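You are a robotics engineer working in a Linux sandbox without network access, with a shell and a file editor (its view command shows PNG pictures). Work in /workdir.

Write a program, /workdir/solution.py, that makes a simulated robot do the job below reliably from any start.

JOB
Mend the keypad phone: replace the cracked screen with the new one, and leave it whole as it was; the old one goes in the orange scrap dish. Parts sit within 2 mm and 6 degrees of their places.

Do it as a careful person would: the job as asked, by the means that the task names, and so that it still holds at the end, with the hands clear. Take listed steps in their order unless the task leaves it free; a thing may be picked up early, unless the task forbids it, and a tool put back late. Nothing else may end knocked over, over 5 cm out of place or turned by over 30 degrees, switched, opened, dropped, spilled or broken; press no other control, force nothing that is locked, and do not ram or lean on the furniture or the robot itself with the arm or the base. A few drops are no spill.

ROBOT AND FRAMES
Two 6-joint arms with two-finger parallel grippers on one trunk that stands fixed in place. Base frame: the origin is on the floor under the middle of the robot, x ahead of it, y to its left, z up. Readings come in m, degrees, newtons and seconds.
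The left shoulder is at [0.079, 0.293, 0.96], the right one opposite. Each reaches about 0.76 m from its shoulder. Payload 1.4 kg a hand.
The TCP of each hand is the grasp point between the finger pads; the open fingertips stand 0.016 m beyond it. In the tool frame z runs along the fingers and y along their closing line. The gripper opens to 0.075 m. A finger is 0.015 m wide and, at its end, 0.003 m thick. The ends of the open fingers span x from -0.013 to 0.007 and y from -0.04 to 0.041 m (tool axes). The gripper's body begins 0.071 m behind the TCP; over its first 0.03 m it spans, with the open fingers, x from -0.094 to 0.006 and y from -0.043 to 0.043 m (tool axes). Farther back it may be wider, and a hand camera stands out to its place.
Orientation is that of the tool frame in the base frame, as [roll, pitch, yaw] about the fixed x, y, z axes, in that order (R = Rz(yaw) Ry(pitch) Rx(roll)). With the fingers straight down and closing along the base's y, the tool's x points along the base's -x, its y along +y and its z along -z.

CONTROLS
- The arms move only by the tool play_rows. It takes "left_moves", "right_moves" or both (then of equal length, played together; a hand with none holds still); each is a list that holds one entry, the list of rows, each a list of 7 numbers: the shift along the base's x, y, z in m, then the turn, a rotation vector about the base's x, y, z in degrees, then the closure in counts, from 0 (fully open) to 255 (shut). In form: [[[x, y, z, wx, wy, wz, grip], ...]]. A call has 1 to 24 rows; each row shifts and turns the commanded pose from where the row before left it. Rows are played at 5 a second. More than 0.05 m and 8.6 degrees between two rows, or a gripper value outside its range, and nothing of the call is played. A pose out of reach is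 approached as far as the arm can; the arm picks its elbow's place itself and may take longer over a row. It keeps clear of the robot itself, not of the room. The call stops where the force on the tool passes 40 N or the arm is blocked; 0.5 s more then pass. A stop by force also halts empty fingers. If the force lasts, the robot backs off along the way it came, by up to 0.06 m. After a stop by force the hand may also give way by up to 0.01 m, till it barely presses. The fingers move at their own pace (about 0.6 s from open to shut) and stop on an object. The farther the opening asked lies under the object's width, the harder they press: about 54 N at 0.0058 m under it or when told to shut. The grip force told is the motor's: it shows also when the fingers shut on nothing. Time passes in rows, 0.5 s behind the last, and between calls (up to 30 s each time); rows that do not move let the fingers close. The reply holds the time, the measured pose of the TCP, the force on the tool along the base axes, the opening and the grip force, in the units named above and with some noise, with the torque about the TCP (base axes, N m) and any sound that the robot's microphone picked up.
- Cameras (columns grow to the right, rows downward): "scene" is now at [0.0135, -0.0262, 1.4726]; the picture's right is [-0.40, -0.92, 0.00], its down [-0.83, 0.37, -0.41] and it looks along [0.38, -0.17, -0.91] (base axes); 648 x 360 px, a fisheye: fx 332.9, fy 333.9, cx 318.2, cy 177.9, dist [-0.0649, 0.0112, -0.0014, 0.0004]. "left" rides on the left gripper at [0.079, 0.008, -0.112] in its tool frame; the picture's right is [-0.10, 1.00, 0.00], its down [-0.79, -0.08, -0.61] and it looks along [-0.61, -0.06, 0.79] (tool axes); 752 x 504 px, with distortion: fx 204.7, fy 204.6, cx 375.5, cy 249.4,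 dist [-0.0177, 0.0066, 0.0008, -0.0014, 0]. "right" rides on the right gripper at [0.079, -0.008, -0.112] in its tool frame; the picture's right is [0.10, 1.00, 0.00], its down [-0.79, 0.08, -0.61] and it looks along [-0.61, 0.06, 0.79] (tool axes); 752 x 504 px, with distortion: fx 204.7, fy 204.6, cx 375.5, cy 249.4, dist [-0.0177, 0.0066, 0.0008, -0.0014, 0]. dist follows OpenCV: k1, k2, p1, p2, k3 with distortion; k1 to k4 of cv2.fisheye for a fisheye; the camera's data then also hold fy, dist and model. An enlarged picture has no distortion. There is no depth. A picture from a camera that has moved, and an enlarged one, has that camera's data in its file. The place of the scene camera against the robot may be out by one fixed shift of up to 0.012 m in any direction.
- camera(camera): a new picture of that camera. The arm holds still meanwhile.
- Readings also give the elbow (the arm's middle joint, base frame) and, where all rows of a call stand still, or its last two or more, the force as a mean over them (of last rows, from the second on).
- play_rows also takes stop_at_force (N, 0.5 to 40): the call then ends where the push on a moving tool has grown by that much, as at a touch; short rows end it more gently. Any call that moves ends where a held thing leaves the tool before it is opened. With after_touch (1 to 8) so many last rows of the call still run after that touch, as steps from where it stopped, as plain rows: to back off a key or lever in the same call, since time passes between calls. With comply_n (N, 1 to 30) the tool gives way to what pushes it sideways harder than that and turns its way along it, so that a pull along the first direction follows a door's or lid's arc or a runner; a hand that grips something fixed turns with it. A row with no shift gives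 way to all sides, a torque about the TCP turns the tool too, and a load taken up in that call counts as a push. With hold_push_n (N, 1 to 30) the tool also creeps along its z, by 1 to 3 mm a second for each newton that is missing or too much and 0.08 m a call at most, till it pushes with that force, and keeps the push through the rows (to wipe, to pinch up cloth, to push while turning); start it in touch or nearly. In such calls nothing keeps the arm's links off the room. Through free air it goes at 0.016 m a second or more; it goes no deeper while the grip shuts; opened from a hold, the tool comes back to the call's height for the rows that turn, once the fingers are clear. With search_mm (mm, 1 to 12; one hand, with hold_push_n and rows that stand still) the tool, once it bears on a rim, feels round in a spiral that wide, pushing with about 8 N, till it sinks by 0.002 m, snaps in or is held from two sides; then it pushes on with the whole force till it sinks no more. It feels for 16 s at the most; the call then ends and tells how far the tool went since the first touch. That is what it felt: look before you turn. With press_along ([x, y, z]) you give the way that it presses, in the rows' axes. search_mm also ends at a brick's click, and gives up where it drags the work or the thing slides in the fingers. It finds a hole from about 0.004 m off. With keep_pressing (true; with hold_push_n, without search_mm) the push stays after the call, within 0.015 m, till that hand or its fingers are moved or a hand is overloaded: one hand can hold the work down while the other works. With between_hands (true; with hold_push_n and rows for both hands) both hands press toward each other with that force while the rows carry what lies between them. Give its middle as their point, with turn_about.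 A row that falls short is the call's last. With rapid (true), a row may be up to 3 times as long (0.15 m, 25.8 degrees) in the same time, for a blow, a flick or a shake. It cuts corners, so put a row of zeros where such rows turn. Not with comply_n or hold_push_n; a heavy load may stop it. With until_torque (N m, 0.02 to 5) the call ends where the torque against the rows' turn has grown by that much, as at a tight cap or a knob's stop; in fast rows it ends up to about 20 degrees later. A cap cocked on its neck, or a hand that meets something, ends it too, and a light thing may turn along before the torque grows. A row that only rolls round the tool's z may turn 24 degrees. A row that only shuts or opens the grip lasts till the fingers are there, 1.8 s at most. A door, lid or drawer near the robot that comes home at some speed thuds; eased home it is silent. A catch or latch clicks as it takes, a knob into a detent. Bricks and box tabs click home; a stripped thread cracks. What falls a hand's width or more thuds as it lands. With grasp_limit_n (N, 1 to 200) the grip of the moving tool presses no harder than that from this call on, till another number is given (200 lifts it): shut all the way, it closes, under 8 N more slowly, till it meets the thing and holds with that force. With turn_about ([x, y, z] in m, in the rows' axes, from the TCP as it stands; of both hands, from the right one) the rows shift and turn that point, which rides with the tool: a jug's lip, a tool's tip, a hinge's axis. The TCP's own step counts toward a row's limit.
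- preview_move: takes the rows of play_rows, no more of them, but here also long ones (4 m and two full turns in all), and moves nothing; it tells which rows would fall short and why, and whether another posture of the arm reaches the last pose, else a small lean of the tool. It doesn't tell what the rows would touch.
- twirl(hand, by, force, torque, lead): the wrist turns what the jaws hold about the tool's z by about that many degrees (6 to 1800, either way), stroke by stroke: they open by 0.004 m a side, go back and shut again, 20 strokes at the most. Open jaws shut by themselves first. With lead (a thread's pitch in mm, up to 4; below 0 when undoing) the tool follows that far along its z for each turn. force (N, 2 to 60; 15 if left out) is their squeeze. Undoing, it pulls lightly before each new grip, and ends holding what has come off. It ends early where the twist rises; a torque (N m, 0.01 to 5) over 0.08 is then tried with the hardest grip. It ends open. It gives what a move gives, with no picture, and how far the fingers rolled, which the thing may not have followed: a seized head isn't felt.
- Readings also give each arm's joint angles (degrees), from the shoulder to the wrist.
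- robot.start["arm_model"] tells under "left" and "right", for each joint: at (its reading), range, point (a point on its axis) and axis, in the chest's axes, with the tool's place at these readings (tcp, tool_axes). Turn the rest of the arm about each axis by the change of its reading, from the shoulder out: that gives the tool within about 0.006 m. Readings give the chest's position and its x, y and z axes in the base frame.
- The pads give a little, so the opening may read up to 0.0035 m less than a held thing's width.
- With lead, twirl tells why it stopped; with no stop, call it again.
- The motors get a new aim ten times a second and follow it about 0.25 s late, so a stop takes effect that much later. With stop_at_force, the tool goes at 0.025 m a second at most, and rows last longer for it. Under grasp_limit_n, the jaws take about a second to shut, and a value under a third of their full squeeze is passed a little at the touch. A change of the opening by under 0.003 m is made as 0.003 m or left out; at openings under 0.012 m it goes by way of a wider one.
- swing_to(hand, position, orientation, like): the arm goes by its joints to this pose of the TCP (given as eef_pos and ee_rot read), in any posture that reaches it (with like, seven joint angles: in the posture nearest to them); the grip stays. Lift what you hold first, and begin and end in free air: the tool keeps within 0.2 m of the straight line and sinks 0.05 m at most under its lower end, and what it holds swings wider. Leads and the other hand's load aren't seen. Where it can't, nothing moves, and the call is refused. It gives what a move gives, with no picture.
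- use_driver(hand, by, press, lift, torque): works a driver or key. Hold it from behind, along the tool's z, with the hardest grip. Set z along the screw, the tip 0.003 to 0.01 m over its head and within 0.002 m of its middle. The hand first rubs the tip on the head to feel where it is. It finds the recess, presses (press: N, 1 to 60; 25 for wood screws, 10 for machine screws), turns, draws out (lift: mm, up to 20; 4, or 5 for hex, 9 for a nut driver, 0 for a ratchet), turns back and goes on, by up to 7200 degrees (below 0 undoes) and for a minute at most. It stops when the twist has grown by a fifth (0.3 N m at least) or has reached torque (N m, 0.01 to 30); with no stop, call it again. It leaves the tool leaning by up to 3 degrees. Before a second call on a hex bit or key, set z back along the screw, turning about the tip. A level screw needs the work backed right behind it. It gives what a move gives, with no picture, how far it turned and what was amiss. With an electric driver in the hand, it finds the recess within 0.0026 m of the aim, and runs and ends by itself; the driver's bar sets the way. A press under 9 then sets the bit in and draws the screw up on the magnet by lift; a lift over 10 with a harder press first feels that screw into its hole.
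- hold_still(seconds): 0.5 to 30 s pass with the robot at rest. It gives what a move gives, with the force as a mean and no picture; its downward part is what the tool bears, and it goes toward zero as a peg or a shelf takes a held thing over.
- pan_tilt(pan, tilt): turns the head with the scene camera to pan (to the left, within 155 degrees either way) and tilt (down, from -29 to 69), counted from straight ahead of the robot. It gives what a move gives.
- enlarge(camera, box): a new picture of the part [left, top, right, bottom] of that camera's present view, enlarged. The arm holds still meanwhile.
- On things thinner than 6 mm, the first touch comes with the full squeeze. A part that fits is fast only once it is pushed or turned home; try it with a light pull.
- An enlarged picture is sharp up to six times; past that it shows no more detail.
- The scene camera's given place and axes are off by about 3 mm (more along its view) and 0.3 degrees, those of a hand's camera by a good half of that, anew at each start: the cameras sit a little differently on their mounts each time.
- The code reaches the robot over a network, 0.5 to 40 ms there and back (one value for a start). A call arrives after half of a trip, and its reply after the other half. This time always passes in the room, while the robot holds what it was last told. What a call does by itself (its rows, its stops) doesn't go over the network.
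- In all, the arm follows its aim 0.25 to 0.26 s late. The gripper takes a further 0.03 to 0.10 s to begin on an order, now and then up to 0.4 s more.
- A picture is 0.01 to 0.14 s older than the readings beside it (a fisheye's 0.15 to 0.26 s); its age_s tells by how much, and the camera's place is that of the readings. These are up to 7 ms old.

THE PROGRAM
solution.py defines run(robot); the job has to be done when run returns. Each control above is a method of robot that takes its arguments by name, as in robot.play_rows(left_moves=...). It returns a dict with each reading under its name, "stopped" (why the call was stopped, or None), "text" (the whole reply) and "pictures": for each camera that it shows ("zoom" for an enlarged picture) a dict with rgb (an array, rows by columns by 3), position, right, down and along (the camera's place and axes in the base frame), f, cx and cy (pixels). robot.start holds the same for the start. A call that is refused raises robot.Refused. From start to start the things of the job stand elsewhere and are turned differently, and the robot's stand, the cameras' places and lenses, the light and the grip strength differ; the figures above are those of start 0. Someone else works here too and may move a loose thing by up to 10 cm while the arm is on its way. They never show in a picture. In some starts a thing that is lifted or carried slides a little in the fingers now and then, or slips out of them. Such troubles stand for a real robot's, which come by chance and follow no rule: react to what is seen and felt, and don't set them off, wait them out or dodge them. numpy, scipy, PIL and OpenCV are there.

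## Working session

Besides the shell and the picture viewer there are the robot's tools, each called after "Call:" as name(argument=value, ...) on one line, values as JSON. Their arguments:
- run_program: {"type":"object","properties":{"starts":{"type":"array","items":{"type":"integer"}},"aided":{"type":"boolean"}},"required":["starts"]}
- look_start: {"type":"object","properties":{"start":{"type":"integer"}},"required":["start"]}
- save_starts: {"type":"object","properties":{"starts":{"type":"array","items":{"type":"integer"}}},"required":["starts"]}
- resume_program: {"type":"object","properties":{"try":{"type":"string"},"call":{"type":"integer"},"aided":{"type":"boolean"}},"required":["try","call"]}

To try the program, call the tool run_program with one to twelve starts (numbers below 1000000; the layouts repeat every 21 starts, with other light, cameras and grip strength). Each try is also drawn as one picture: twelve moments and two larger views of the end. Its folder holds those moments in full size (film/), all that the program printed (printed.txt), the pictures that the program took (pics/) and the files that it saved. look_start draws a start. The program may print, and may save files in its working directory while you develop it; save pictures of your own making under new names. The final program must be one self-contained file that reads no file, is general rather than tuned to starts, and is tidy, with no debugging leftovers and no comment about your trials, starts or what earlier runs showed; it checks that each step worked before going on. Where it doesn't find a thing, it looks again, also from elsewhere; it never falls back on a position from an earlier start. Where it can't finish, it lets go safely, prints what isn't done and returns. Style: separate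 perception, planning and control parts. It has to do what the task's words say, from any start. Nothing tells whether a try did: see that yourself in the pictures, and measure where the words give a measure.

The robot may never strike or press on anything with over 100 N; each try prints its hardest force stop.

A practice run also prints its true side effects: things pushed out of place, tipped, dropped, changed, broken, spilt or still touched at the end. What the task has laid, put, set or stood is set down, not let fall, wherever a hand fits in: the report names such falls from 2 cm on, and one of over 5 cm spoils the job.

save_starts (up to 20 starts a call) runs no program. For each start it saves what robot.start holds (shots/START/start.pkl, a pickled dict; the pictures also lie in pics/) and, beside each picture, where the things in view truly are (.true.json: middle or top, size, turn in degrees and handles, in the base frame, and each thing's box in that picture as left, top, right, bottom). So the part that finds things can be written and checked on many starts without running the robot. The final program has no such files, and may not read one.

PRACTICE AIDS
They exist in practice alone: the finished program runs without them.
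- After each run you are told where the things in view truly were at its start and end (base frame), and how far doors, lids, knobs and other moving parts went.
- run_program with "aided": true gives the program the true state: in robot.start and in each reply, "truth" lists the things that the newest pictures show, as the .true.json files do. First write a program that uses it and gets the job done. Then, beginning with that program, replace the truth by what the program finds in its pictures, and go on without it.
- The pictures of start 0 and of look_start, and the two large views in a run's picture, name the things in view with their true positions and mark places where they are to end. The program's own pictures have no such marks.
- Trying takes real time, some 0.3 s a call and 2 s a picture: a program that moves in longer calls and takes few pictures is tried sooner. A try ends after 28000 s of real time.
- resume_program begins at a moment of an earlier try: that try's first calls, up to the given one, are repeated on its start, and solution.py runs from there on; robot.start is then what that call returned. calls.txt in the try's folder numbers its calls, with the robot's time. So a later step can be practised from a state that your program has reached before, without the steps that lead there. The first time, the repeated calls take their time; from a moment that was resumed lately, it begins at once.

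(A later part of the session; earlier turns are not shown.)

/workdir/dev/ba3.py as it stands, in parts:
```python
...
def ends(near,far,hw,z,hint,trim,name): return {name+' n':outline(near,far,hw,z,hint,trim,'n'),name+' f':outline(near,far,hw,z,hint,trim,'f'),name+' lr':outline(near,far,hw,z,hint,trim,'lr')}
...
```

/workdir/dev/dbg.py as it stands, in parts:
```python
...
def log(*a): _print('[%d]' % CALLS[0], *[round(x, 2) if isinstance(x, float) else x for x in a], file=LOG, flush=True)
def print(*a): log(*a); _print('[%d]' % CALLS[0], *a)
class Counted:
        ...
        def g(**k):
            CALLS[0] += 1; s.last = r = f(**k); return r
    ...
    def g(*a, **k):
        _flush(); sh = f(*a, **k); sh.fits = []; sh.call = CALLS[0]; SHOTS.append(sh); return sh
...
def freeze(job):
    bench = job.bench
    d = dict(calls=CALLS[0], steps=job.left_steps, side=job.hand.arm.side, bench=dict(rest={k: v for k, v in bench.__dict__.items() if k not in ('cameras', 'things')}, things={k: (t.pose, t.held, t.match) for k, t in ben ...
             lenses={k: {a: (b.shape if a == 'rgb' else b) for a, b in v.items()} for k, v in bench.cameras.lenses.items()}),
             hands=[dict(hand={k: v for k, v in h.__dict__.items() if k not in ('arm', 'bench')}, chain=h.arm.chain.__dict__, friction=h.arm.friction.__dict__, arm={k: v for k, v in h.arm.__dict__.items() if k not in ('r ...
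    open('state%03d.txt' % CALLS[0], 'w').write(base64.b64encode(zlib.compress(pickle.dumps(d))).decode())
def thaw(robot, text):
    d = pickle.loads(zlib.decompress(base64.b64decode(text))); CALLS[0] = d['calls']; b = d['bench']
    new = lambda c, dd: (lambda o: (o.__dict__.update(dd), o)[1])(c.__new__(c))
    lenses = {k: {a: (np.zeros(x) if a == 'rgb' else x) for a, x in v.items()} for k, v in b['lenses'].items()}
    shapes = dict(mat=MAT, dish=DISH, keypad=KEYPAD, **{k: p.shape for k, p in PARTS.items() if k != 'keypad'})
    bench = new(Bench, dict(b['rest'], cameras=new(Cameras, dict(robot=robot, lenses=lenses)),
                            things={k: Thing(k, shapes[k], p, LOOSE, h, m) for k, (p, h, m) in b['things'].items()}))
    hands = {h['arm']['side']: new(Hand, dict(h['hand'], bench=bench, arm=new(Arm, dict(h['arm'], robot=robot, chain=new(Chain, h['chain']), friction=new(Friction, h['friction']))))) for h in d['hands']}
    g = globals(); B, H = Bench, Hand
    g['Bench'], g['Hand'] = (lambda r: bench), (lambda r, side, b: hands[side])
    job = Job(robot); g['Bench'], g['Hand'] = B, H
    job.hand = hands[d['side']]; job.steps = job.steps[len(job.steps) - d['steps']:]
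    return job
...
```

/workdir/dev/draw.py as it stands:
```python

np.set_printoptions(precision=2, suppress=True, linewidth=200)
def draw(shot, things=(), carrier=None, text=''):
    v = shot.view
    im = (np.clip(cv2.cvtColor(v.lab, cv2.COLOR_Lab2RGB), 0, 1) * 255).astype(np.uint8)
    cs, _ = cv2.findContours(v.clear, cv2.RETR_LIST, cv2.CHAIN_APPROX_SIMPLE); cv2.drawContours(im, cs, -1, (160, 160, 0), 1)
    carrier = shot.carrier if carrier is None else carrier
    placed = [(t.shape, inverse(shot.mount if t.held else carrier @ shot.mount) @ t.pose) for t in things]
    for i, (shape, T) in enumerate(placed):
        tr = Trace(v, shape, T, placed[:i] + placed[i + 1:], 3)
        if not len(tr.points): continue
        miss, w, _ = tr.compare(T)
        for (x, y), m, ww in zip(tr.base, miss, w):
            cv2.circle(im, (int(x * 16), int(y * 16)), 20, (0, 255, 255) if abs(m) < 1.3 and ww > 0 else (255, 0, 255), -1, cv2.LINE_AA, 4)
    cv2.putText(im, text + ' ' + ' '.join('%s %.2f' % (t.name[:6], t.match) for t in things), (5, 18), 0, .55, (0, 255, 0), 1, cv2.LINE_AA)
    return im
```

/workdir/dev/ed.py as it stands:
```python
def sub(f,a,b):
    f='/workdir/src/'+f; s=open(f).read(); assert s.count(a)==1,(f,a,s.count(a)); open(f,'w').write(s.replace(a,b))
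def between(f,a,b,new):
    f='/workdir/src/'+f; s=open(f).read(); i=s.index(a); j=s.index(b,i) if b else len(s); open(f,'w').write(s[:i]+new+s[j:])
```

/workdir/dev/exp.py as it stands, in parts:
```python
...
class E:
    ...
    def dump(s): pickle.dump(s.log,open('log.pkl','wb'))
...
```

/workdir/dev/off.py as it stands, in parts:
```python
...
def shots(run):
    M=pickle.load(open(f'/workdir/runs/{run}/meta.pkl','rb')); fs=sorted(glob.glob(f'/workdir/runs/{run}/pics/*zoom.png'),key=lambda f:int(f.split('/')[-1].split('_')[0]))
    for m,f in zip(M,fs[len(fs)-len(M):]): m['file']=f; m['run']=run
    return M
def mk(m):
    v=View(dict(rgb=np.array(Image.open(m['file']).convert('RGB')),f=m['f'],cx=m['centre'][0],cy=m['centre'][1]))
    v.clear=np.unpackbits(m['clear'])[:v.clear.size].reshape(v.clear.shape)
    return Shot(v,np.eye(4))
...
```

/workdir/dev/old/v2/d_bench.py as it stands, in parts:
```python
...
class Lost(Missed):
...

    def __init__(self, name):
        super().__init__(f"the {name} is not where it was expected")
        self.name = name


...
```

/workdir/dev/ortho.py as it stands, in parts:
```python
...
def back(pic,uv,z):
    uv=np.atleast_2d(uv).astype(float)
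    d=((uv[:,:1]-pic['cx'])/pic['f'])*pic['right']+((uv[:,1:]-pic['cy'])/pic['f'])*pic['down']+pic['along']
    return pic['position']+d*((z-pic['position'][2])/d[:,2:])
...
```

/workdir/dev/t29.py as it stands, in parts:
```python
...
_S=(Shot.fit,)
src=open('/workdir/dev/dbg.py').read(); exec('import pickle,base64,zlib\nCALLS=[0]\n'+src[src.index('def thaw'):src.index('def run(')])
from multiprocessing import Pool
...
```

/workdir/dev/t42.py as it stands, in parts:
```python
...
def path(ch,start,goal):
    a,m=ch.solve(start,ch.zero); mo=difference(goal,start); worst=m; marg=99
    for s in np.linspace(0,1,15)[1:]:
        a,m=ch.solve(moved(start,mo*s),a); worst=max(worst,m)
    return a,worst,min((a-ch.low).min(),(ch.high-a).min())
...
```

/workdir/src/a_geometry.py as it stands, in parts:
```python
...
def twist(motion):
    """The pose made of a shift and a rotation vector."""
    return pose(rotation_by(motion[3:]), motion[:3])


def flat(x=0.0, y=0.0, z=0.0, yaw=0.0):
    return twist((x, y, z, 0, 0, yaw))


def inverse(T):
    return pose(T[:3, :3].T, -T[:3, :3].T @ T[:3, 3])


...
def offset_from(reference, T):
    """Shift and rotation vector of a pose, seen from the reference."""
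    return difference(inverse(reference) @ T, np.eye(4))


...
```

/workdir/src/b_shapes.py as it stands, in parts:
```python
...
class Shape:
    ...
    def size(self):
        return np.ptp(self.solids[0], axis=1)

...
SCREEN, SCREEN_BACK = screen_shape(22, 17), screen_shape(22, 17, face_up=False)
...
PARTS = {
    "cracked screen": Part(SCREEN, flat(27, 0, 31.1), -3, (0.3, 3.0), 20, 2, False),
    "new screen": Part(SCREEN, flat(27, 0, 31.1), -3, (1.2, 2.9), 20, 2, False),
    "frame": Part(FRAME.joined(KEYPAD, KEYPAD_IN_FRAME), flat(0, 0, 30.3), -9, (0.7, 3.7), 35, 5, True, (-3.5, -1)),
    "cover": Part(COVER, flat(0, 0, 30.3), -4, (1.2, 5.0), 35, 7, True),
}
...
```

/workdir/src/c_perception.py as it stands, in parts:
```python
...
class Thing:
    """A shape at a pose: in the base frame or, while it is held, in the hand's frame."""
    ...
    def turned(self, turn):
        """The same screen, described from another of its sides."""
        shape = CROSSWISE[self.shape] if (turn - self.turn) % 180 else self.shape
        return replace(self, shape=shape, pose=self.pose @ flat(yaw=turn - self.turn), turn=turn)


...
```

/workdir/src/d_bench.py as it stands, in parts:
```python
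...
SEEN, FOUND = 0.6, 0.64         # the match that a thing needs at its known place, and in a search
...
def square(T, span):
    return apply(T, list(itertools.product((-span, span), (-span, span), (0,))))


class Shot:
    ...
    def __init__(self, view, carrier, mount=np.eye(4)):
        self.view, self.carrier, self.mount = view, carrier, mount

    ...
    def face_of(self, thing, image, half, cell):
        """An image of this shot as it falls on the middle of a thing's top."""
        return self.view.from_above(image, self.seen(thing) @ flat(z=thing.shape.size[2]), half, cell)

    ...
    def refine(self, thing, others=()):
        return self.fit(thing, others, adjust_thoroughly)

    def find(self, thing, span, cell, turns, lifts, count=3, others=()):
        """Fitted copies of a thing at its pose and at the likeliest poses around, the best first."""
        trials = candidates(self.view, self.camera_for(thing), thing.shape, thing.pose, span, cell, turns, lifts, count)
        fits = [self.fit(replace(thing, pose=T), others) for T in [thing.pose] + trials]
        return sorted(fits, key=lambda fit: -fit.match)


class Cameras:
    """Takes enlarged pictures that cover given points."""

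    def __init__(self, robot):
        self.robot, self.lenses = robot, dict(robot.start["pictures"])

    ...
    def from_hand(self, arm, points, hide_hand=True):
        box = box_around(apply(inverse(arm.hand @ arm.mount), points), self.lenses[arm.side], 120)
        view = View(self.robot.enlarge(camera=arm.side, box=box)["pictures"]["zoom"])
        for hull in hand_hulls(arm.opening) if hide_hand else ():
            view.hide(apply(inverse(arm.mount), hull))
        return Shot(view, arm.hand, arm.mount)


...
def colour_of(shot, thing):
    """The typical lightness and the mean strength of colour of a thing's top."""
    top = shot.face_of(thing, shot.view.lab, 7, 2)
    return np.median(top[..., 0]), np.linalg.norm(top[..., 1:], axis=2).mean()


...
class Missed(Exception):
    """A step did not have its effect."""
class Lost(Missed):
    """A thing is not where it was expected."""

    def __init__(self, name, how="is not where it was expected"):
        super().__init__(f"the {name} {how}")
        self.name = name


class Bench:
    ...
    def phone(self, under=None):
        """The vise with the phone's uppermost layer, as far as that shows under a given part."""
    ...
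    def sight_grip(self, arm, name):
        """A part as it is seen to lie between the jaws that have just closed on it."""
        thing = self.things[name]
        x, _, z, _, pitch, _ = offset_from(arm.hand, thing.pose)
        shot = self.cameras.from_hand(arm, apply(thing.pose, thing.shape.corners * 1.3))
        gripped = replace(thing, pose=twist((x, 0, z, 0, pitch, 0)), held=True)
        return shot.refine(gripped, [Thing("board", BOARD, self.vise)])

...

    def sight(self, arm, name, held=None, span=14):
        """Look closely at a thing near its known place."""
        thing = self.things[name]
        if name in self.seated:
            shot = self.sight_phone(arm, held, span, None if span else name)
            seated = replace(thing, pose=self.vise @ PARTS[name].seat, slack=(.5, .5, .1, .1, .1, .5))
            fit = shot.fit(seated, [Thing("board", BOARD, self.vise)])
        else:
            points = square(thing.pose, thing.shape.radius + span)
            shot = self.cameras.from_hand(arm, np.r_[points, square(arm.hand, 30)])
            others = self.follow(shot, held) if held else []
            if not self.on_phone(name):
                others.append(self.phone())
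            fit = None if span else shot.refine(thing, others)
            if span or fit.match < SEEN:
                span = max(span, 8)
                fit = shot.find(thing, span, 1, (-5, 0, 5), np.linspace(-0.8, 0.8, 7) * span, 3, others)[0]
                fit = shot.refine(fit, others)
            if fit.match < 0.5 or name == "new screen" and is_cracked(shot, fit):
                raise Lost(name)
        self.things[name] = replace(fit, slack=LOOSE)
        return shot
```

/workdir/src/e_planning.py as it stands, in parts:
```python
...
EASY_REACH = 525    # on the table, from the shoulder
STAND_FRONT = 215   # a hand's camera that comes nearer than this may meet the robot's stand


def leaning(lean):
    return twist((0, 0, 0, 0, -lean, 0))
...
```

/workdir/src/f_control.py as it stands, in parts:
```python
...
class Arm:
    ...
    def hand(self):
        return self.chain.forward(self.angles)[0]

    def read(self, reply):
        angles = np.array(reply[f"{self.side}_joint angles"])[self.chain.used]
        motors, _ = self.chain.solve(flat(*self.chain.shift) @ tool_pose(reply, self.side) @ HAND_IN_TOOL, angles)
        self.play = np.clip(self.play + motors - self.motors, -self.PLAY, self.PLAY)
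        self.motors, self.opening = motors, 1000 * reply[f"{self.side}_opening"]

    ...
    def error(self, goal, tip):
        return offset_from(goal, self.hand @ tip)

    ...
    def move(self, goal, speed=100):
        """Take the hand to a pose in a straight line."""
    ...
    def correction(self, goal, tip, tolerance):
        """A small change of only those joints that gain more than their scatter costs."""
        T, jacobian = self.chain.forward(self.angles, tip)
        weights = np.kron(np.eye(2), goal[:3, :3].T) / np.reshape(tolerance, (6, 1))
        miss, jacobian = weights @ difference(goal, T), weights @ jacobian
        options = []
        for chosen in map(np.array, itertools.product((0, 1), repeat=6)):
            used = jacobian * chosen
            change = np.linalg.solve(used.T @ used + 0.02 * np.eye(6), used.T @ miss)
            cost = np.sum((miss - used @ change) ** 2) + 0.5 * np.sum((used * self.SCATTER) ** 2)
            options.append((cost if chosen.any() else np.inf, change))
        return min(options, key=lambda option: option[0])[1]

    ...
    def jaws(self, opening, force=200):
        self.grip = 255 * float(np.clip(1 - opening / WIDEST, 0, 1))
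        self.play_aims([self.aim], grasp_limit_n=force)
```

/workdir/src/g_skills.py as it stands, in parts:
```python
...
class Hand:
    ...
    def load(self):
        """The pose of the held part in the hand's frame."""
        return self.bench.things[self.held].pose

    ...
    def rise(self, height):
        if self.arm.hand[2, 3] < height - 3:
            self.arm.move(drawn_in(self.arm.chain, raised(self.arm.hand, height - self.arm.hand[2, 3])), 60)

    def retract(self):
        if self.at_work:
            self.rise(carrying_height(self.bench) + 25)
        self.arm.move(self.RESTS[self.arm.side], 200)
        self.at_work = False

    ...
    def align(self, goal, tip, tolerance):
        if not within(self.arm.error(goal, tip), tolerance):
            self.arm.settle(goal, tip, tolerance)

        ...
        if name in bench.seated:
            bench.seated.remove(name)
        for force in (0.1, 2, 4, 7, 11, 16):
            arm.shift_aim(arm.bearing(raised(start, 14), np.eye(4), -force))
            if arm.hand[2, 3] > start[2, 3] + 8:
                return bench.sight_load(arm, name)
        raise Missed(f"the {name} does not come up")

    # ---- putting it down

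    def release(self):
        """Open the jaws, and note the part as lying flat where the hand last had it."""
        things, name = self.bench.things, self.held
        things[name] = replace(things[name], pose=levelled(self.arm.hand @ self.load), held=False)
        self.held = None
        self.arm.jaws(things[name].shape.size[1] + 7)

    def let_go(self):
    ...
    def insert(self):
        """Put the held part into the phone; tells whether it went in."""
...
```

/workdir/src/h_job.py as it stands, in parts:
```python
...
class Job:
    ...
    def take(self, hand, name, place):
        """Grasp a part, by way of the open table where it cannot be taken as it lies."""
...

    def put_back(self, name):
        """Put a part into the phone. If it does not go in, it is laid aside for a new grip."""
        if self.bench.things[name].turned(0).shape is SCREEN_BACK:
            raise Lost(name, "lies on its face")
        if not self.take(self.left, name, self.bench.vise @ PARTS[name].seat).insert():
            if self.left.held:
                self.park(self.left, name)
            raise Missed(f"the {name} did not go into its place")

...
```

```bash
cd /workdir; cat > dev/t44.py <<'EOF'
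exec(open('/workdir/dev/off.py').read())
import os
rows=[]
for r in sorted(glob.glob('runs/06[2389]_start*')+glob.glob('runs/07[01]_start*')):
    run=os.path.basename(r)
    try: M=shots(run)
    except Exception as e: continue
    ms=[(m,k) for m in M for k in ('new screen','cracked screen') if k in m['fits'] and m['fits'][k][1]>0.62]
    keep=ms if run[:3] in('062','063') or run.endswith('152') else [x for x in ms if x[1]=='new screen'][::2]
    for m,k in keep:
        sh=mk(m); t=Thing(k,SCREEN,m['fits'][k][0])
        top=sh.face_of(t,sh.view.lab,7,2)
        rows.append((run,m['call'],k,*np.median(top.reshape(-1,3),axis=0),top[...,0].std()))
pickle.dump(rows,open('/tmp/rows.pkl','wb'))
EOF
python3 dev/t44.py; python3 - <<'EOF'
import pickle,numpy as np,cv2
R=pickle.load(open('/tmp/rows.pkl','rb'))
im=np.full((560,1050,3),255,np.uint8)
for L in range(0,101,10): cv2.line(im,(L*10+20,0),(L*10+20,560),(225,225,225),1); cv2.putText(im,str(L),(L*10+20,555),0,.4,(0,0,0))
for b in range(-15,26,5): cv2.line(im,(0,340-b*13),(1050,340-b*13),(225,225,225),1); cv2.putText(im,str(b),(0,340-b*13),0,.4,(0,0,0))
for r in R:
    c=(0,0,255) if r[2]=='new screen' else (255,100,0)
    if r[0].endswith('152') and r[1]>118: c=(0,160,0)
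    cv2.circle(im,(int(r[3]*10+20),int(340-r[5]*13)),2,c,-1)
cv2.imwrite('/tmp/m.png',im); print(len(R))
EOF
```

```text
880
```

View /tmp/m.png

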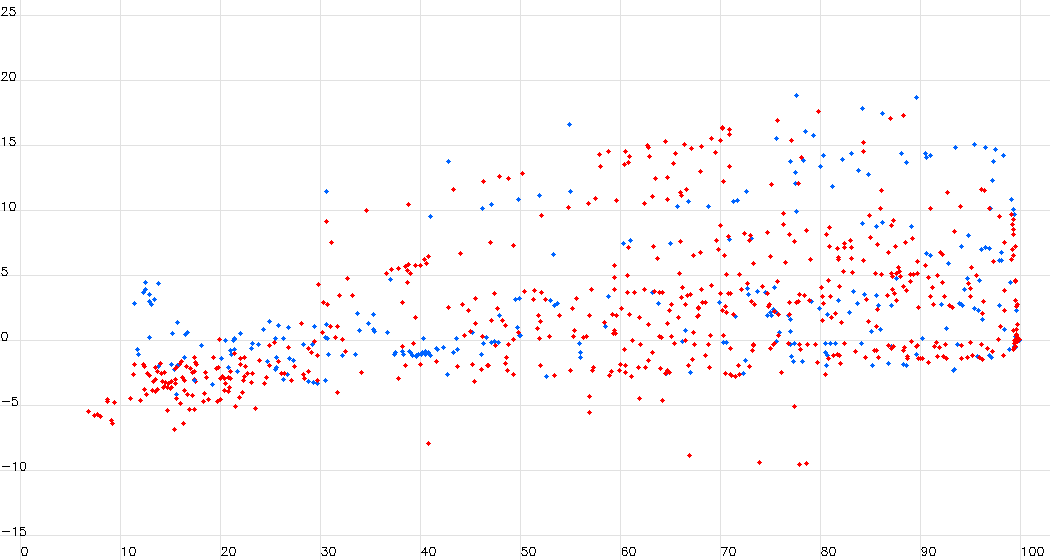

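```bash
cd /workdir; mkdir -p dev/old/v4; cp src/*.py dev/old/v4/; python3 - <<'EOF'
exec(open('/workdir/dev/ed.py').read())
sub('e_planning.py','''may meet the robot's stand
''','''may meet the robot's stand
MEETING = twist((440, 10, 980, -90, 0, 0))      # where a screen passes from the left hand to the right one
MEETING_GRIP = twist((-6, 0, -2, 0, -8, 0))     # the right hand's grip on it, with the tips past its back
''')
sub('d_bench.py','''    def sight(self, arm, name, held=None, span=14):''','''    def on_face(self, name):
        return self.things[name].turned(0).shape is SCREEN_BACK

    def sight_offer(self, arm, screen, span):
        """A screen as it is seen in the other hand, which ought to hold it by its back."""
        shot = self.cameras.from_hand(arm, np.r_[square(screen.pose, 22 + span), square(arm.hand, 30)])
        fit = shot.search(screen, span)
        log("offer", fit.match, offset_from(screen.pose, fit.pose), colour_of(shot, fit))
        if fit.match < SEEN:
            raise Missed(f"the {screen.name} does not show in the other hand")
        if colour_of(shot, fit)[0] > 50:
            self.things[screen.name].shape = SCREEN
            raise Missed(f"the {screen.name} is face up already")
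        return fit

    def sight(self, arm, name, held=None, span=14):''')
sub('d_bench.py','''                span = max(span, 8)
                fit = shot.find(thing, span, 1, (-5, 0, 5), np.linspace(-0.8, 0.8, 7) * span, 3, others)[0]
                fit = shot.refine(fit, others)
''','''                fit = shot.search(thing, max(span, 8), others)
''')
sub('d_bench.py','''        return sorted(fits, key=lambda fit: -fit.match)
''','''        return sorted(fits, key=lambda fit: -fit.match)

    def search(self, thing, span, others=()):
        """The best fit for a thing that may be off by a span in any direction."""
        lifts = np.linspace(-0.8, 0.8, 7) * span
        return self.refine(self.find(thing, span, 1, (-5, 0, 5), lifts, 3, others)[0], others)
''')
sub('g_skills.py','''    # ---- putting it down
''','''    # ---- passing a screen from hand to hand

    def offer(self):
        self.rise(self.bench.vise[2, 3] + 100)
        self.at_work = False
        self.arm.move(MEETING @ inverse(self.load))

    def take_over(self, giver):
        """Take the screen that the other hand holds by its back and its sides, by its face and its ends."""
        arm, bench, name = self.arm, self.bench, giver.held
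        screen = Thing(name, SCREEN, giver.arm.hand @ giver.load @ twist((0, 0, 4, 180, 0, 0))).turned(90)
        width = screen.shape.size[1]
        arm.jaws(width + 16)
        for distance, span in ((65, 30), (25, 10), (10, 5)):
            arm.move(screen.pose @ flat(z=distance) @ MEETING_GRIP)
            screen = bench.sight_offer(arm, screen, span)
        arm.move(screen.pose @ MEETING_GRIP, 30)
        self.align(screen.pose, inverse(MEETING_GRIP), 2)
        arm.jaws(0, PARTS[name].squeeze)
        log("taken", arm.opening, arm.error(screen.pose, inverse(MEETING_GRIP)))
        if abs(arm.opening - width) > 2.5:
            raise Missed(f"the other hand got no grip on the {name}")
        self.held, giver.held, bench.things[name] = name, None, screen
        bench.things[name] = bench.sight_grip(arm, name)

    def back_off(self):
        self.arm.jaws(60)
        self.arm.move(self.arm.hand @ flat(z=60), 60)
        self.retract()

    # ---- putting it down
''')
sub('h_job.py','''    def put_back(self, name):
        """Put a part into the phone. If it does not go in, it is laid aside for a new grip."""
        if self.bench.things[name].turned(0).shape is SCREEN_BACK:
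            raise Lost(name, "lies on its face")
        if not self.take(self.left, name, self.bench.vise @ PARTS[name].seat).insert():
''','''    def turn_over(self, name, place):
        """Pass a screen that lies on its face from the left hand to the right one, which has it face up."""
        self.take(self.left, name, place).offer()
        try:
            self.right.take_over(self.left)
        finally:
            self.hand, empty = (self.right, self.left) if self.right.held else (self.left, self.right)
            empty.back_off()
            self.hand.retract()

    def put_back(self, name):
        """Put a part into the phone. If it does not go in, it is laid aside for a new grip."""
        seat = self.bench.vise @ PARTS[name].seat
        if self.bench.on_face(name):
            self.turn_over(name, seat)
        if not self.take(self.left, name, seat).insert():
''')
sub('d_bench.py','''    def __init__(self, name, how="is not where it was expected"):
        super().__init__(f"the {name} {how}")''','''    def __init__(self, name):
        super().__init__(f"the {name} is not where it was expected")''')
sub('f_control.py','''/ np.reshape(tolerance, (6, 1))''','''/ np.reshape(tolerance, (-1, 1))''')
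s=open('/workdir/dev/dbg.py').read()
s=s.replace("things={k: (t.pose, t.held, t.match) for k, t in bench.things.items()}","things={k: (t.pose, t.held, t.match) for k, t in bench.things.items()}")
s=s.replace("    job.hand = hands[d['side']]","    if 'AFTER' in g: g['AFTER'](job)\n    job.hand = hands[d['side']]")
open('/workdir/dev/dbg.py','w').write(s)
EOF
cat > /tmp/after.py <<'EOF'
def AFTER(job): job.bench.things['new screen'].shape = SCREEN_BACK
EOF
dev/res.sh 071_start152 125 /tmp/after.py; sed -n 123,127p runs/071_start152/calls.txt
```

```text
123 197.3 s play_rows
124 197.4 s enlarge
125 198.3 s enlarge
126 206.7 s play_rows
127 206.8 s enlarge
```

Call:
resume_program(try="071_start152", call=125)

```text
start 152: the program ran to its end; ended at 292 s after 76 calls; force stops 0; side effects: keypad screen is still touched; picture: runs/072_start152/film.png
truly, at the start (base frame, m): new screen middle [0.521, 0.183, 0.766], turned -91.0 degrees; keypad middle [0.488, 0.05, 0.786], turned -90.0 degrees; front cover middle [0.515, 0.05, 0.784], turned -90.0 degrees; cracked screen middle [0.542, 0.05, 0.783], turned -90.0 degrees; orange scrap dish top [0.466, -0.103, 0.754], turned -69.0 degrees; scrap dish middle [0.466, -0.103, 0.76], turned -69.0 degrees; screen rest middle [0.464, 0.218, 0.757], turned -91.0 degrees; kitchen scale tare button middle [0.634, 0.115, 0.769], slid to -0.0 (shut 0.0, open 0.002)
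truly, at the end (base frame, m): new screen middle [0.136, 0.001, 0.858], turned 91.0 degrees; keypad middle [0.462, 0.248, 0.769], turned -90.0 degrees; screen frame middle [0.489, 0.248, 0.766], turned -90.0 degrees; front cover middle [0.397, -0.004, 0.754], turned 180.0 degrees; cracked screen middle [0.468, -0.104, 0.756], turned -143.0 degrees; orange scrap dish top [0.467, -0.103, 0.754], turned -69.0 degrees; screen rest middle [0.464, 0.218, 0.757], turned -90.0 degrees; scrap dish middle [0.467, -0.103, 0.76], turned -69.0 degrees
truly, parts that move: kitchen scale tare button slides from 0 (shut) to 2 (open) mm: -0 at the start, -0 to -0 on the way, -0 at the end; tweezer leg turns from 0 (shut) to 3 (open) degrees: -0 at the start, -0 to -0 on the way, -0 at the end
[169] Trouble: out of reach.
[171] Trouble: out of reach.
[173] Trouble: out of reach.
[175] Trouble: out of reach.
[177] Trouble: out of reach.
[179] Trouble: out of reach.
[180] Trouble: out of reach.
[182] Trouble: out of reach.
[184] Trouble: out of reach.
[186] Trouble: out of reach.
[188] Trouble: out of reach.
[190] Trouble: out of reach.
[201] Not done: put in the new screen; press the frame back on; press the cover back on; see the keypad in its place.
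```

```bash
cd /workdir; ls; ls runs/072_start152 | head -50; tail -60 runs/072_start152/log.txt
```

```text
dev
log.txt
pics
runs
shots
solution.py
src
start0
calls.txt
film
film.png
log.txt
meta.pkl
pics
printed.txt
solution.py
state125.txt
state170.txt
state172.txt
state174.txt
state176.txt
state178.txt
v128.jpg
v130.jpg
v137.jpg
v140.jpg
v147.jpg
v150.jpg
v155.jpg
v158.jpg
v162.jpg
v164.jpg
v200.jpg
[125] == put in the new screen 198.3
[127]   end left 70.46 2.78
[129]   end left 23.3 0.98
[131]   end left 5.31 4.79
[132]   end left 4.79 4.77
[133]   end left 4.77 4.77
[134]   end left 4.77 4.65
[137] grip new screen 33.0 3.99 4.6 0.84
[139]   end left 3.26 2.46
[141]   end left 2.26 2.1
[142]   end left 2.12 1.54
[143]   end left 1.52 1.43
[144]   end left 1.42 1.2
[147] grip new screen 33.0 1.18 0.83 0.87
[149]   end left 6.71 1.38
[151]   end left 4.15 0.92
[152]   end left 0.92 0.35
[155] grip new screen 33.1 1.17 0.74 0.86
[157]   end left 5.93 2.34
[159]   end left 3.44 1.14
[162] grip new screen 33.0 2.58 2.67 0.88
[165]   end left 82.77 2.04
[167]   end left 207.86 4.35
[169] Trouble: out of reach.
[170] == put in the new screen 256.9
[171] Trouble: out of reach.
[172] == put in the new screen 261.2
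[173] Trouble: out of reach.
[174] == put in the new screen 262.9
[175] Trouble: out of reach.
[176] == put in the new screen 264.6
[177] Trouble: out of reach.
[178] == put in the new screen 266.4
[179] Trouble: out of reach.
[180] Trouble: out of reach.
[182] Trouble: out of reach.
[184] Trouble: out of reach.
[186] Trouble: out of reach.
[188] Trouble: out of reach.
[190] Trouble: out of reach.
[199]   end left 22.0 7.97
[201]   end left 394.71 6.89
[201] Not done: put in the new screen; press the frame back on; press the cover back on; see the keypad in its place.
[201] cpu 3.51
```

```bash
cd /workdir; wc -l src/*.py; cat src/e_planning.py src/f_control.py
```

```text
   88 src/a_geometry.py
  145 src/b_shapes.py
  210 src/c_perception.py
  369 src/d_bench.py
  121 src/e_planning.py
  236 src/f_control.py
  288 src/g_skills.py
  187 src/h_job.py
 1644 total
# ======================================================================================
# Planning: grips, heights and places
# ======================================================================================

STEEPEST = 30       # the most that the fingers may lean toward the robot
CLEARANCE = 16      # over the phone's top, for all that is carried
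HAND_CAMERA = (-74, 0, 128)
EASY_REACH = 525    # on the table, from the shoulder
STAND_FRONT = 215   # a hand's camera that comes nearer than this may meet the robot's stand
MEETING = twist((440, 10, 980, -90, 0, 0))      # where a screen passes from the left hand to the right one
MEETING_GRIP = twist((-6, 0, -2, 0, -8, 0))     # the right hand's grip on it, with the tips past its back


def leaning(lean):
    return twist((0, 0, 0, 0, -lean, 0))


def elbow_at(chain, hand):
    """How far an arm's elbow is bent at a pose; 0 if that is unsafe, out of reach or at a joint's limit."""
    if apply(hand, HAND_CAMERA)[0] < STAND_FRONT or slant_of(hand) > STEEPEST + 10:
        return 0
    angles, miss = chain.solve(hand, chain.zero)
    return angles[2] if miss < 0.5 and np.all((angles > chain.low + 5) & (angles < chain.high - 5)) else 0


def least_bend(chain, places, lean):
    return min(elbow_at(chain, raised(place, height) @ leaning(lean)) for place in places for height in (0, 25))


def best_lean(chain, places):
    """The smallest lean that keeps the elbow well bent at all places: a stretched arm trembles."""
    bends = {}
    for lean in range(4, STEEPEST + 1, 2):
        bends[lean] = least_bend(chain, places, lean)
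        if bends[lean] > 72:
            break
    return max(reversed(bends), key=bends.get)


def reaches(chain, places, bend=42):
    """Whether an arm reaches all the places with the lean that the farthest of them needs."""
    return least_bend(chain, places, max(best_lean(chain, [place]) for place in places)) > bend


def drawn_in(chain, hand):
    """A pose of the hand, brought as much nearer to the shoulder as the arm needs to reach it."""
    inward = unit((chain.points[0] - hand[:3, 3]) * (1, 1, 0))
    poses = (flat(*step * inward) @ hand for step in range(0, 100, 10))
    return next((T for T in poses if elbow_at(chain, T) > 25), hand)


def grip_on(part, lean):
    """The hand's pose in the frame of a part."""
    return flat(part.heel, 0, np.mean(part.bite)) @ leaning(lean)


def with_lean(chain, place):
    """The hand's pose at a place, leaning as far as the arm needs it to."""
    return place @ leaning(best_lean(chain, [place]))


def carrying_height(bench):
    return bench.vise[2, 3] + bench.phone().shape.corners[:, 2].max() + CLEARANCE


def crowding(bench, name, points):
    """How deep, taken together, points lie in the things around a part."""
    depth = 0
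    for thing in [bench.phone(), *bench.things.values()]:
        if thing.name != name and not thing.held:
            local, solids = apply(inverse(thing.pose), points)[:, None], thing.shape.solids
            depth += np.minimum(local - solids[..., 0], solids[..., 1] - local).min(axis=2).clip(0, 2).sum()
    return depth


def handiest_side(bench, name, chains):
    """A loose screen, described from the side where a hand has most room and the best view of it."""
    def cost(side, chain):
        hand = side.pose @ grip_on(PARTS[name], best_lean(chain, [side.pose]))
        fingers = [(x, way * (side.shape.size[1] / 2 + y), z) for way in (1, -1)
                   for x, y, z in itertools.product((0, 6, 12), (1, 3, 5, 7, 9), range(-2, 40, 4))]
        eye = inverse(hand @ flat(*HAND_CAMERA))
        hidden = hidden_by(VISE, eye @ bench.vise, apply(eye @ side.pose, side.shape.corners[1::2]), 0).sum()
        return (crowding(bench, name, apply(hand, fingers)) + 6 * hidden ** 2 + 3 * bool(side.turn)
                + 500 * (not reaches(chain, [side.pose], 25)))

    sides = [bench.things[name].turned(turn) for turn in (0, 90, -90, 180)]
    log("sides", [[round(cost(side, chain)) for chain in chains] for side in sides])
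    return min(sides, key=lambda side: min(cost(side, chain) for chain in chains))


def free_places(bench, name, chain):
    """Places on the bare table with room for a part and the fingers, the handiest first."""
    free = bench.table.copy()
    for thing in bench.things.values():
        if thing.name != name and not thing.held:
            cells = apply(inverse(bench.vise) @ thing.pose, thing.shape.corners)[:, :2] / MAP_CELL + MAP_HALF
            cv2.fillConvexPoly(free, cv2.convexHull(np.round(cells).astype(np.int32)), 0)
    room = cv2.distanceTransform(np.pad(free[1:-1, 1:-1], 1), cv2.DIST_L2, 3) * MAP_CELL
    length, width, _ = bench.things[name].shape.size / 2
    points = [(x, y, 0) for x in np.linspace(-length, length, 9) for y in (-width, 0, width)]
    points += [(x, y, 0) for x in (-5, 15) for y in (-width - 10, width + 10)]
    places, yaws = [], np.array([0, -45, -90]) * np.sign(chain.points[0, 1])
    for x, y, yaw in itertools.product(range(-180, 61, 6), range(-180, 181, 6), yaws):
        place = flat(x, y, 0, yaw)
        column, row = np.clip(apply(place, points)[:, :2] / MAP_CELL + MAP_HALF, 0, 2 * MAP_HALF).astype(int).T
        margin = room[row, column].min()
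        if margin > 3:
            place = bench.vise @ place
            stretch = max(np.linalg.norm(place[:2, 3] - chain.points[0, :2]) - EASY_REACH, 0)
            places.append((min(margin, 16) - 0.06 * np.hypot(x, y) - 0.01 * abs(yaw) - 0.15 * stretch, place))
    return [place for _, place in sorted(places, key=lambda item: -item[0])]


def spot_in_dish(chain, dish):
    """The handiest pose for a screen in the dish's frame, or None if the arm reaches none."""
    spots = [DISH_FLOOR @ flat(yaw=side + turn) for side in (0, 90, 180, 270) for turn in (-15, 0, 15)]
    spots = [spot for spot in spots if abs(yaw_of(dish @ spot)) < 75 and reaches(chain, [dish @ spot])]
    return max(spots, key=lambda spot: least_bend(chain, [dish @ spot], STEEPEST), default=None)


# ======================================================================================
# Control: one soft arm
# ======================================================================================

# The hand's frame: x ahead, z up along the fingers, the origin midway between the fingertips' heels.
HAND_IN_TOOL = pose(np.diag([-1.0, 1, -1]), (5.5, 0, 15.5))
WIDEST = 75.0


def tool_pose(reply, side):
    rotation = Rotation.from_euler("xyz", reply[f"{side}_ee_rot"], degrees=True).as_matrix()
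    return pose(rotation, 1000 * np.array(reply[f"{side}_eef_pos"]))


class Chain:
    """The kinematics of an arm."""

    def __init__(self, start, side):
        model = start["arm_model"][side]
        chest = pose(np.array(start["chest axes"]).T, 1000 * np.array(start["chest position"]))
        self.used = np.linalg.norm(model["axis"], axis=1) > 0.5
        self.zero = np.array(model["at"])[self.used]
        self.low, self.high = np.array(model["range"])[self.used].T
        self.points = apply(chest, 1000 * np.array(model["point"])[self.used])
        self.axes = unit(np.array(model["axis"])[self.used] @ chest[:3, :3].T)
        tool = chest @ pose(np.array(model["tool_axes"]).T, 1000 * np.array(model["tcp"]))
        self.home = pose(Rotation.from_matrix(tool[:3, :3]).as_matrix(), tool[:3, 3]) @ HAND_IN_TOOL
        self.shift = np.zeros(3)

    def forward(self, angles, tip=np.eye(4)):
        """The pose of a frame that rides with the hand, and its motion per degree of each joint."""
        T, points, axes = np.eye(4), [], []
        for axis, point, angle in zip(self.axes, self.points, angles - self.zero):
            points.append(apply(T, point))
            axes.append(T[:3, :3] @ axis)
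            rotation = rotation_by(axis * angle)
            T = T @ pose(rotation, point - rotation @ point)
        T = T @ self.home @ tip
        jacobian = np.hstack([np.radians(np.cross(axes, T[:3, 3] - points)), axes]).T
        return pose(T[:3, :3], T[:3, 3] + self.shift), jacobian

    def solve(self, goal, angles):
        """The joint angles that bring the hand nearest to a pose, and by how much they miss it."""
        weights = np.array([1, 1, 1, 3, 3, 3])
        for _ in range(50):
            T, jacobian = self.forward(angles)
            miss, jacobian = difference(goal, T) * weights, jacobian * weights[:, None]
            if np.linalg.norm(miss) < 0.005:
                break
            step = np.linalg.solve(jacobian.T @ jacobian + 0.02 * np.eye(6), jacobian.T @ miss)
            angles = np.clip(angles + np.clip(step, -15, 15), self.low, self.high)
        return angles, np.linalg.norm(miss)


class Friction:
    """Learns by how much each joint's aim must lead it: a steady part and one with the motion."""

    def __init__(self):
        self.lead = np.column_stack([np.zeros(6), (0.27, 0.33, 0.15, 0.15, 0.25, 0.12)])
        self.doubt = np.tile(np.diag([0.3, 0.08]) ** 2, (6, 1, 1))

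    def ahead(self, way):
        return self.lead[:, 0] + self.lead[:, 1] * way

    def forget(self):
        self.doubt[:, 0, 0] += 0.5

    def learn(self, way, lead, travel):
        scatter = np.array([0.08, 0.16, 0.4, 0.3, 0.1, 0.1]) * (1 + min(travel, 10) / 10)
        self.doubt[:, 0, 0] += (0.1 * scatter) ** 2 + 0.002 * travel
        for joint in np.flatnonzero(way):
            row = np.array([1, way[joint]])
            spread = self.doubt[joint] @ row
            gain = spread / (row @ spread + scatter[joint] ** 2)
            self.lead[joint] += gain * np.clip(lead[joint] - row @ self.lead[joint], -1, 1)
            self.doubt[joint] -= np.outer(gain, spread)
        self.lead = np.clip(self.lead, (-0.7, 0.05), (0.7, 0.6))


class Interrupted(Exception):
    """The robot ended a move early."""


class Arm:
    """Moves a hand by its joints, making up for their offsets, play, friction and softness."""

    PLAY = np.array([0.13, 0, 0, 0, 0.05, 0.03])
    SCATTER = np.array([0.05, 0.07, 0.13, 0.12, 0.07, 0.06])
    STIFFNESS = np.radians([80e3, 80e3, 80e3, 30e3, 20e3, 20e3]) * np.radians(1)
    DOUBT = np.array([2, 2, 2, 2, 2, 2, 6, 6, 6]) ** 2     # of the joints' offsets and the base's shift
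    HELD_UP = 22    # friction and weight alone do not keep the hand this far from its goal

    def __init__(self, robot, side):
        self.robot, self.side = robot, side
        self.chain, self.friction = Chain(robot.start, side), Friction()
        hand = tool_pose(robot.start, side) @ HAND_IN_TOOL
        self.mount = inverse(hand) @ camera_pose(robot.start["pictures"][side])
        self.offset, self.play = np.zeros(6), np.zeros(6)
        self.motors = self.chain.zero
        self.read(robot.start)
        self.aim, self.unsent = self.motors, np.zeros(6)
        self.grip, self.heard = 255 * max(0.0, 1 - self.opening / WIDEST), ""

    @property
    def angles(self):
        return self.motors - self.play + self.offset

    @property
    def hand(self):
        return self.chain.forward(self.angles)[0]

    def read(self, reply):
        angles = np.array(reply[f"{self.side}_joint angles"])[self.chain.used]
        motors, _ = self.chain.solve(flat(*self.chain.shift) @ tool_pose(reply, self.side) @ HAND_IN_TOOL, angles)
        self.play = np.clip(self.play + motors - self.motors, -self.PLAY, self.PLAY)
        self.motors, self.opening = motors, 1000 * reply[f"{self.side}_opening"]

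    def correct(self, hand):
        """Take the pose at which a picture shows the hand as the true one."""
        for _ in range(4):
            T, jacobian = self.chain.forward(self.angles)
            effect = np.hstack([jacobian, np.eye(6, 3)])
            spread = effect * self.DOUBT
            change = spread.T @ np.linalg.solve(spread @ effect.T, difference(hand, T))
            self.offset, self.chain.shift = self.offset + change[:6], self.chain.shift + change[6:]

    def error(self, goal, tip):
        return offset_from(goal, self.hand @ tip)

    def rows_to(self, aims):
        """Rows that lead through the aims. The robot takes them in steps of 0.1 mm and 0.01 degrees."""
        tools = [self.chain.forward(aim, inverse(HAND_IN_TOOL))[0] for aim in [self.aim, *aims]]
        rows = []
        for before, after in zip(tools, tools[1:]):
            motion = difference(after, before)
            count = 1 + int(max(np.linalg.norm(motion[:3]) / 45, np.linalg.norm(motion[3:]) / 8))
            for _ in range(count):
                due = self.unsent + motion / count
                step = np.r_[due[:3].round(1), due[3:].round(2)]
                self.unsent = due - step
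                rows.append([*(step[:3] / 1000).tolist(), *step[3:].tolist(), float(self.grip)])
        return rows

    def play_aims(self, aims, **options):
        """Command the joint angles one after the other, as a rule in one row each."""
        rows = self.rows_to(aims)
        for first in range(0, len(rows), 24):
            reply = self.robot.play_rows(**{f"{self.side}_moves": [rows[first:first + 24]]}, **options)
            self.read(reply)
            self.heard += str(reply.get("heard", ""))
            if reply["stopped"] or "out of reach" in reply["text"]:
                self.aim = self.slack_aim()
                self.friction.forget()
                raise Interrupted(reply["stopped"] or "out of reach")
        self.aim = aims[-1]

    def glide(self, knots, way, speed):
        """Pass through a row of joint angles and come to a soft stop, each joint from its given way."""
        def aim(share):
            angles = [np.interp(share, np.linspace(0, 1, len(knots)), joint) for joint in np.transpose(knots)]
            return angles - self.offset + self.friction.ahead(way) - 0.2 * way * (1 - share)

        goal = self.chain.forward(knots[-1])[0]
        length, turn = np.linalg.norm(difference(goal, self.hand).reshape(2, 3), axis=1)
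        times = np.linspace(0, 1, max(7, int(9 * max(length / speed, turn / 30)) + 2))[1:]
        self.play_aims([aim(1 - (1 - t) ** 3 * (1 + 3 * t)) for t in times])
        miss = np.linalg.norm(difference(goal, self.hand)[:3])
        log("  end", self.side, length, miss)
        if miss > self.HELD_UP:
            raise Interrupted("something holds the hand up")
        if miss < 4 + 0.15 * length:    # or else it may have touched something
            self.friction.learn(way, self.aim - self.motors + self.play, np.abs(knots[-1] - knots[0]).max())

    def move(self, goal, speed=100):
        """Take the hand to a pose in a straight line."""
        knots, origin = [self.angles], self.hand
        motion = difference(goal, origin)
        for share in np.linspace(0, 1, int(np.linalg.norm(motion) / 20) + 2)[1:]:
            angles, miss = self.chain.solve(moved(origin, motion * share), knots[-1])
            if miss > 2:
                raise Interrupted("out of reach")
            knots.append(angles)
        self.glide(knots, np.sign(np.round(knots[-1] - knots[-2], 1)), speed)

    def correction(self, goal, tip, tolerance):
        """A small change of only those joints that gain more than their scatter costs."""
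        T, jacobian = self.chain.forward(self.angles, tip)
        weights = np.kron(np.eye(2), goal[:3, :3].T) / np.reshape(tolerance, (-1, 1))
        miss, jacobian = weights @ difference(goal, T), weights @ jacobian
        options = []
        for chosen in map(np.array, itertools.product((0, 1), repeat=6)):
            used = jacobian * chosen
            change = np.linalg.solve(used.T @ used + 0.02 * np.eye(6), used.T @ miss)
            cost = np.sum((miss - used @ change) ** 2) + 0.5 * np.sum((used * self.SCATTER) ** 2)
            options.append((cost if chosen.any() else np.inf, change))
        return min(options, key=lambda option: option[0])[1]

    def creep(self, goal, tip, tolerance):
        """Go so slowly that the arm's own tremor lets a part find its way into its place."""
        change = self.correction(goal, tip, tolerance)
        start = self.angles - self.offset + self.friction.ahead(np.clip(change / 0.2, -1, 1))
        self.play_aims([start + share * change for share in np.linspace(0, 1, 24)])

    def settle(self, goal, tip, tolerance, tries=4):
        """Nudge, by the motors' readings, until a frame of the hand is at its goal."""
        for _ in range(tries):
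            change = self.correction(goal, tip, tolerance)
            self.glide([self.angles, self.angles + change], np.sign(change), 30)
            if within(self.error(goal, tip), tolerance):
                break

    def bearing(self, goal, tip, down, sideways=(0, 0)):
        """The aim with which a frame of the hand, held up at its goal, pushes with a force."""
        force = np.r_[sideways, -down]
        angles = self.chain.solve(goal @ inverse(tip), self.angles)[0]
        lever = unit(force) @ self.chain.forward(angles, tip)[1][:3]
        give = np.linalg.norm(force) * lever / self.STIFFNESS
        return angles - self.offset + self.friction.ahead(np.tanh(lever)) + give

    def shift_aim(self, aim, speed=25):
        motion = difference(self.chain.forward(aim)[0], self.chain.forward(self.aim)[0])
        rows = 2 + int(5 * np.linalg.norm(motion) / speed)
        self.play_aims(np.linspace(self.aim, aim, rows + 1)[1:])

    def slack_aim(self):
        """The aim at which the joints rest where they are, without any pull."""
        return self.motors - self.play + self.friction.ahead(0)

    def relax(self):
        self.shift_aim(self.slack_aim(), 60)

    def jaws(self, opening, force=200):
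        self.grip = 255 * float(np.clip(1 - opening / WIDEST, 0, 1))
        self.play_aims([self.aim], grasp_limit_n=force)
```

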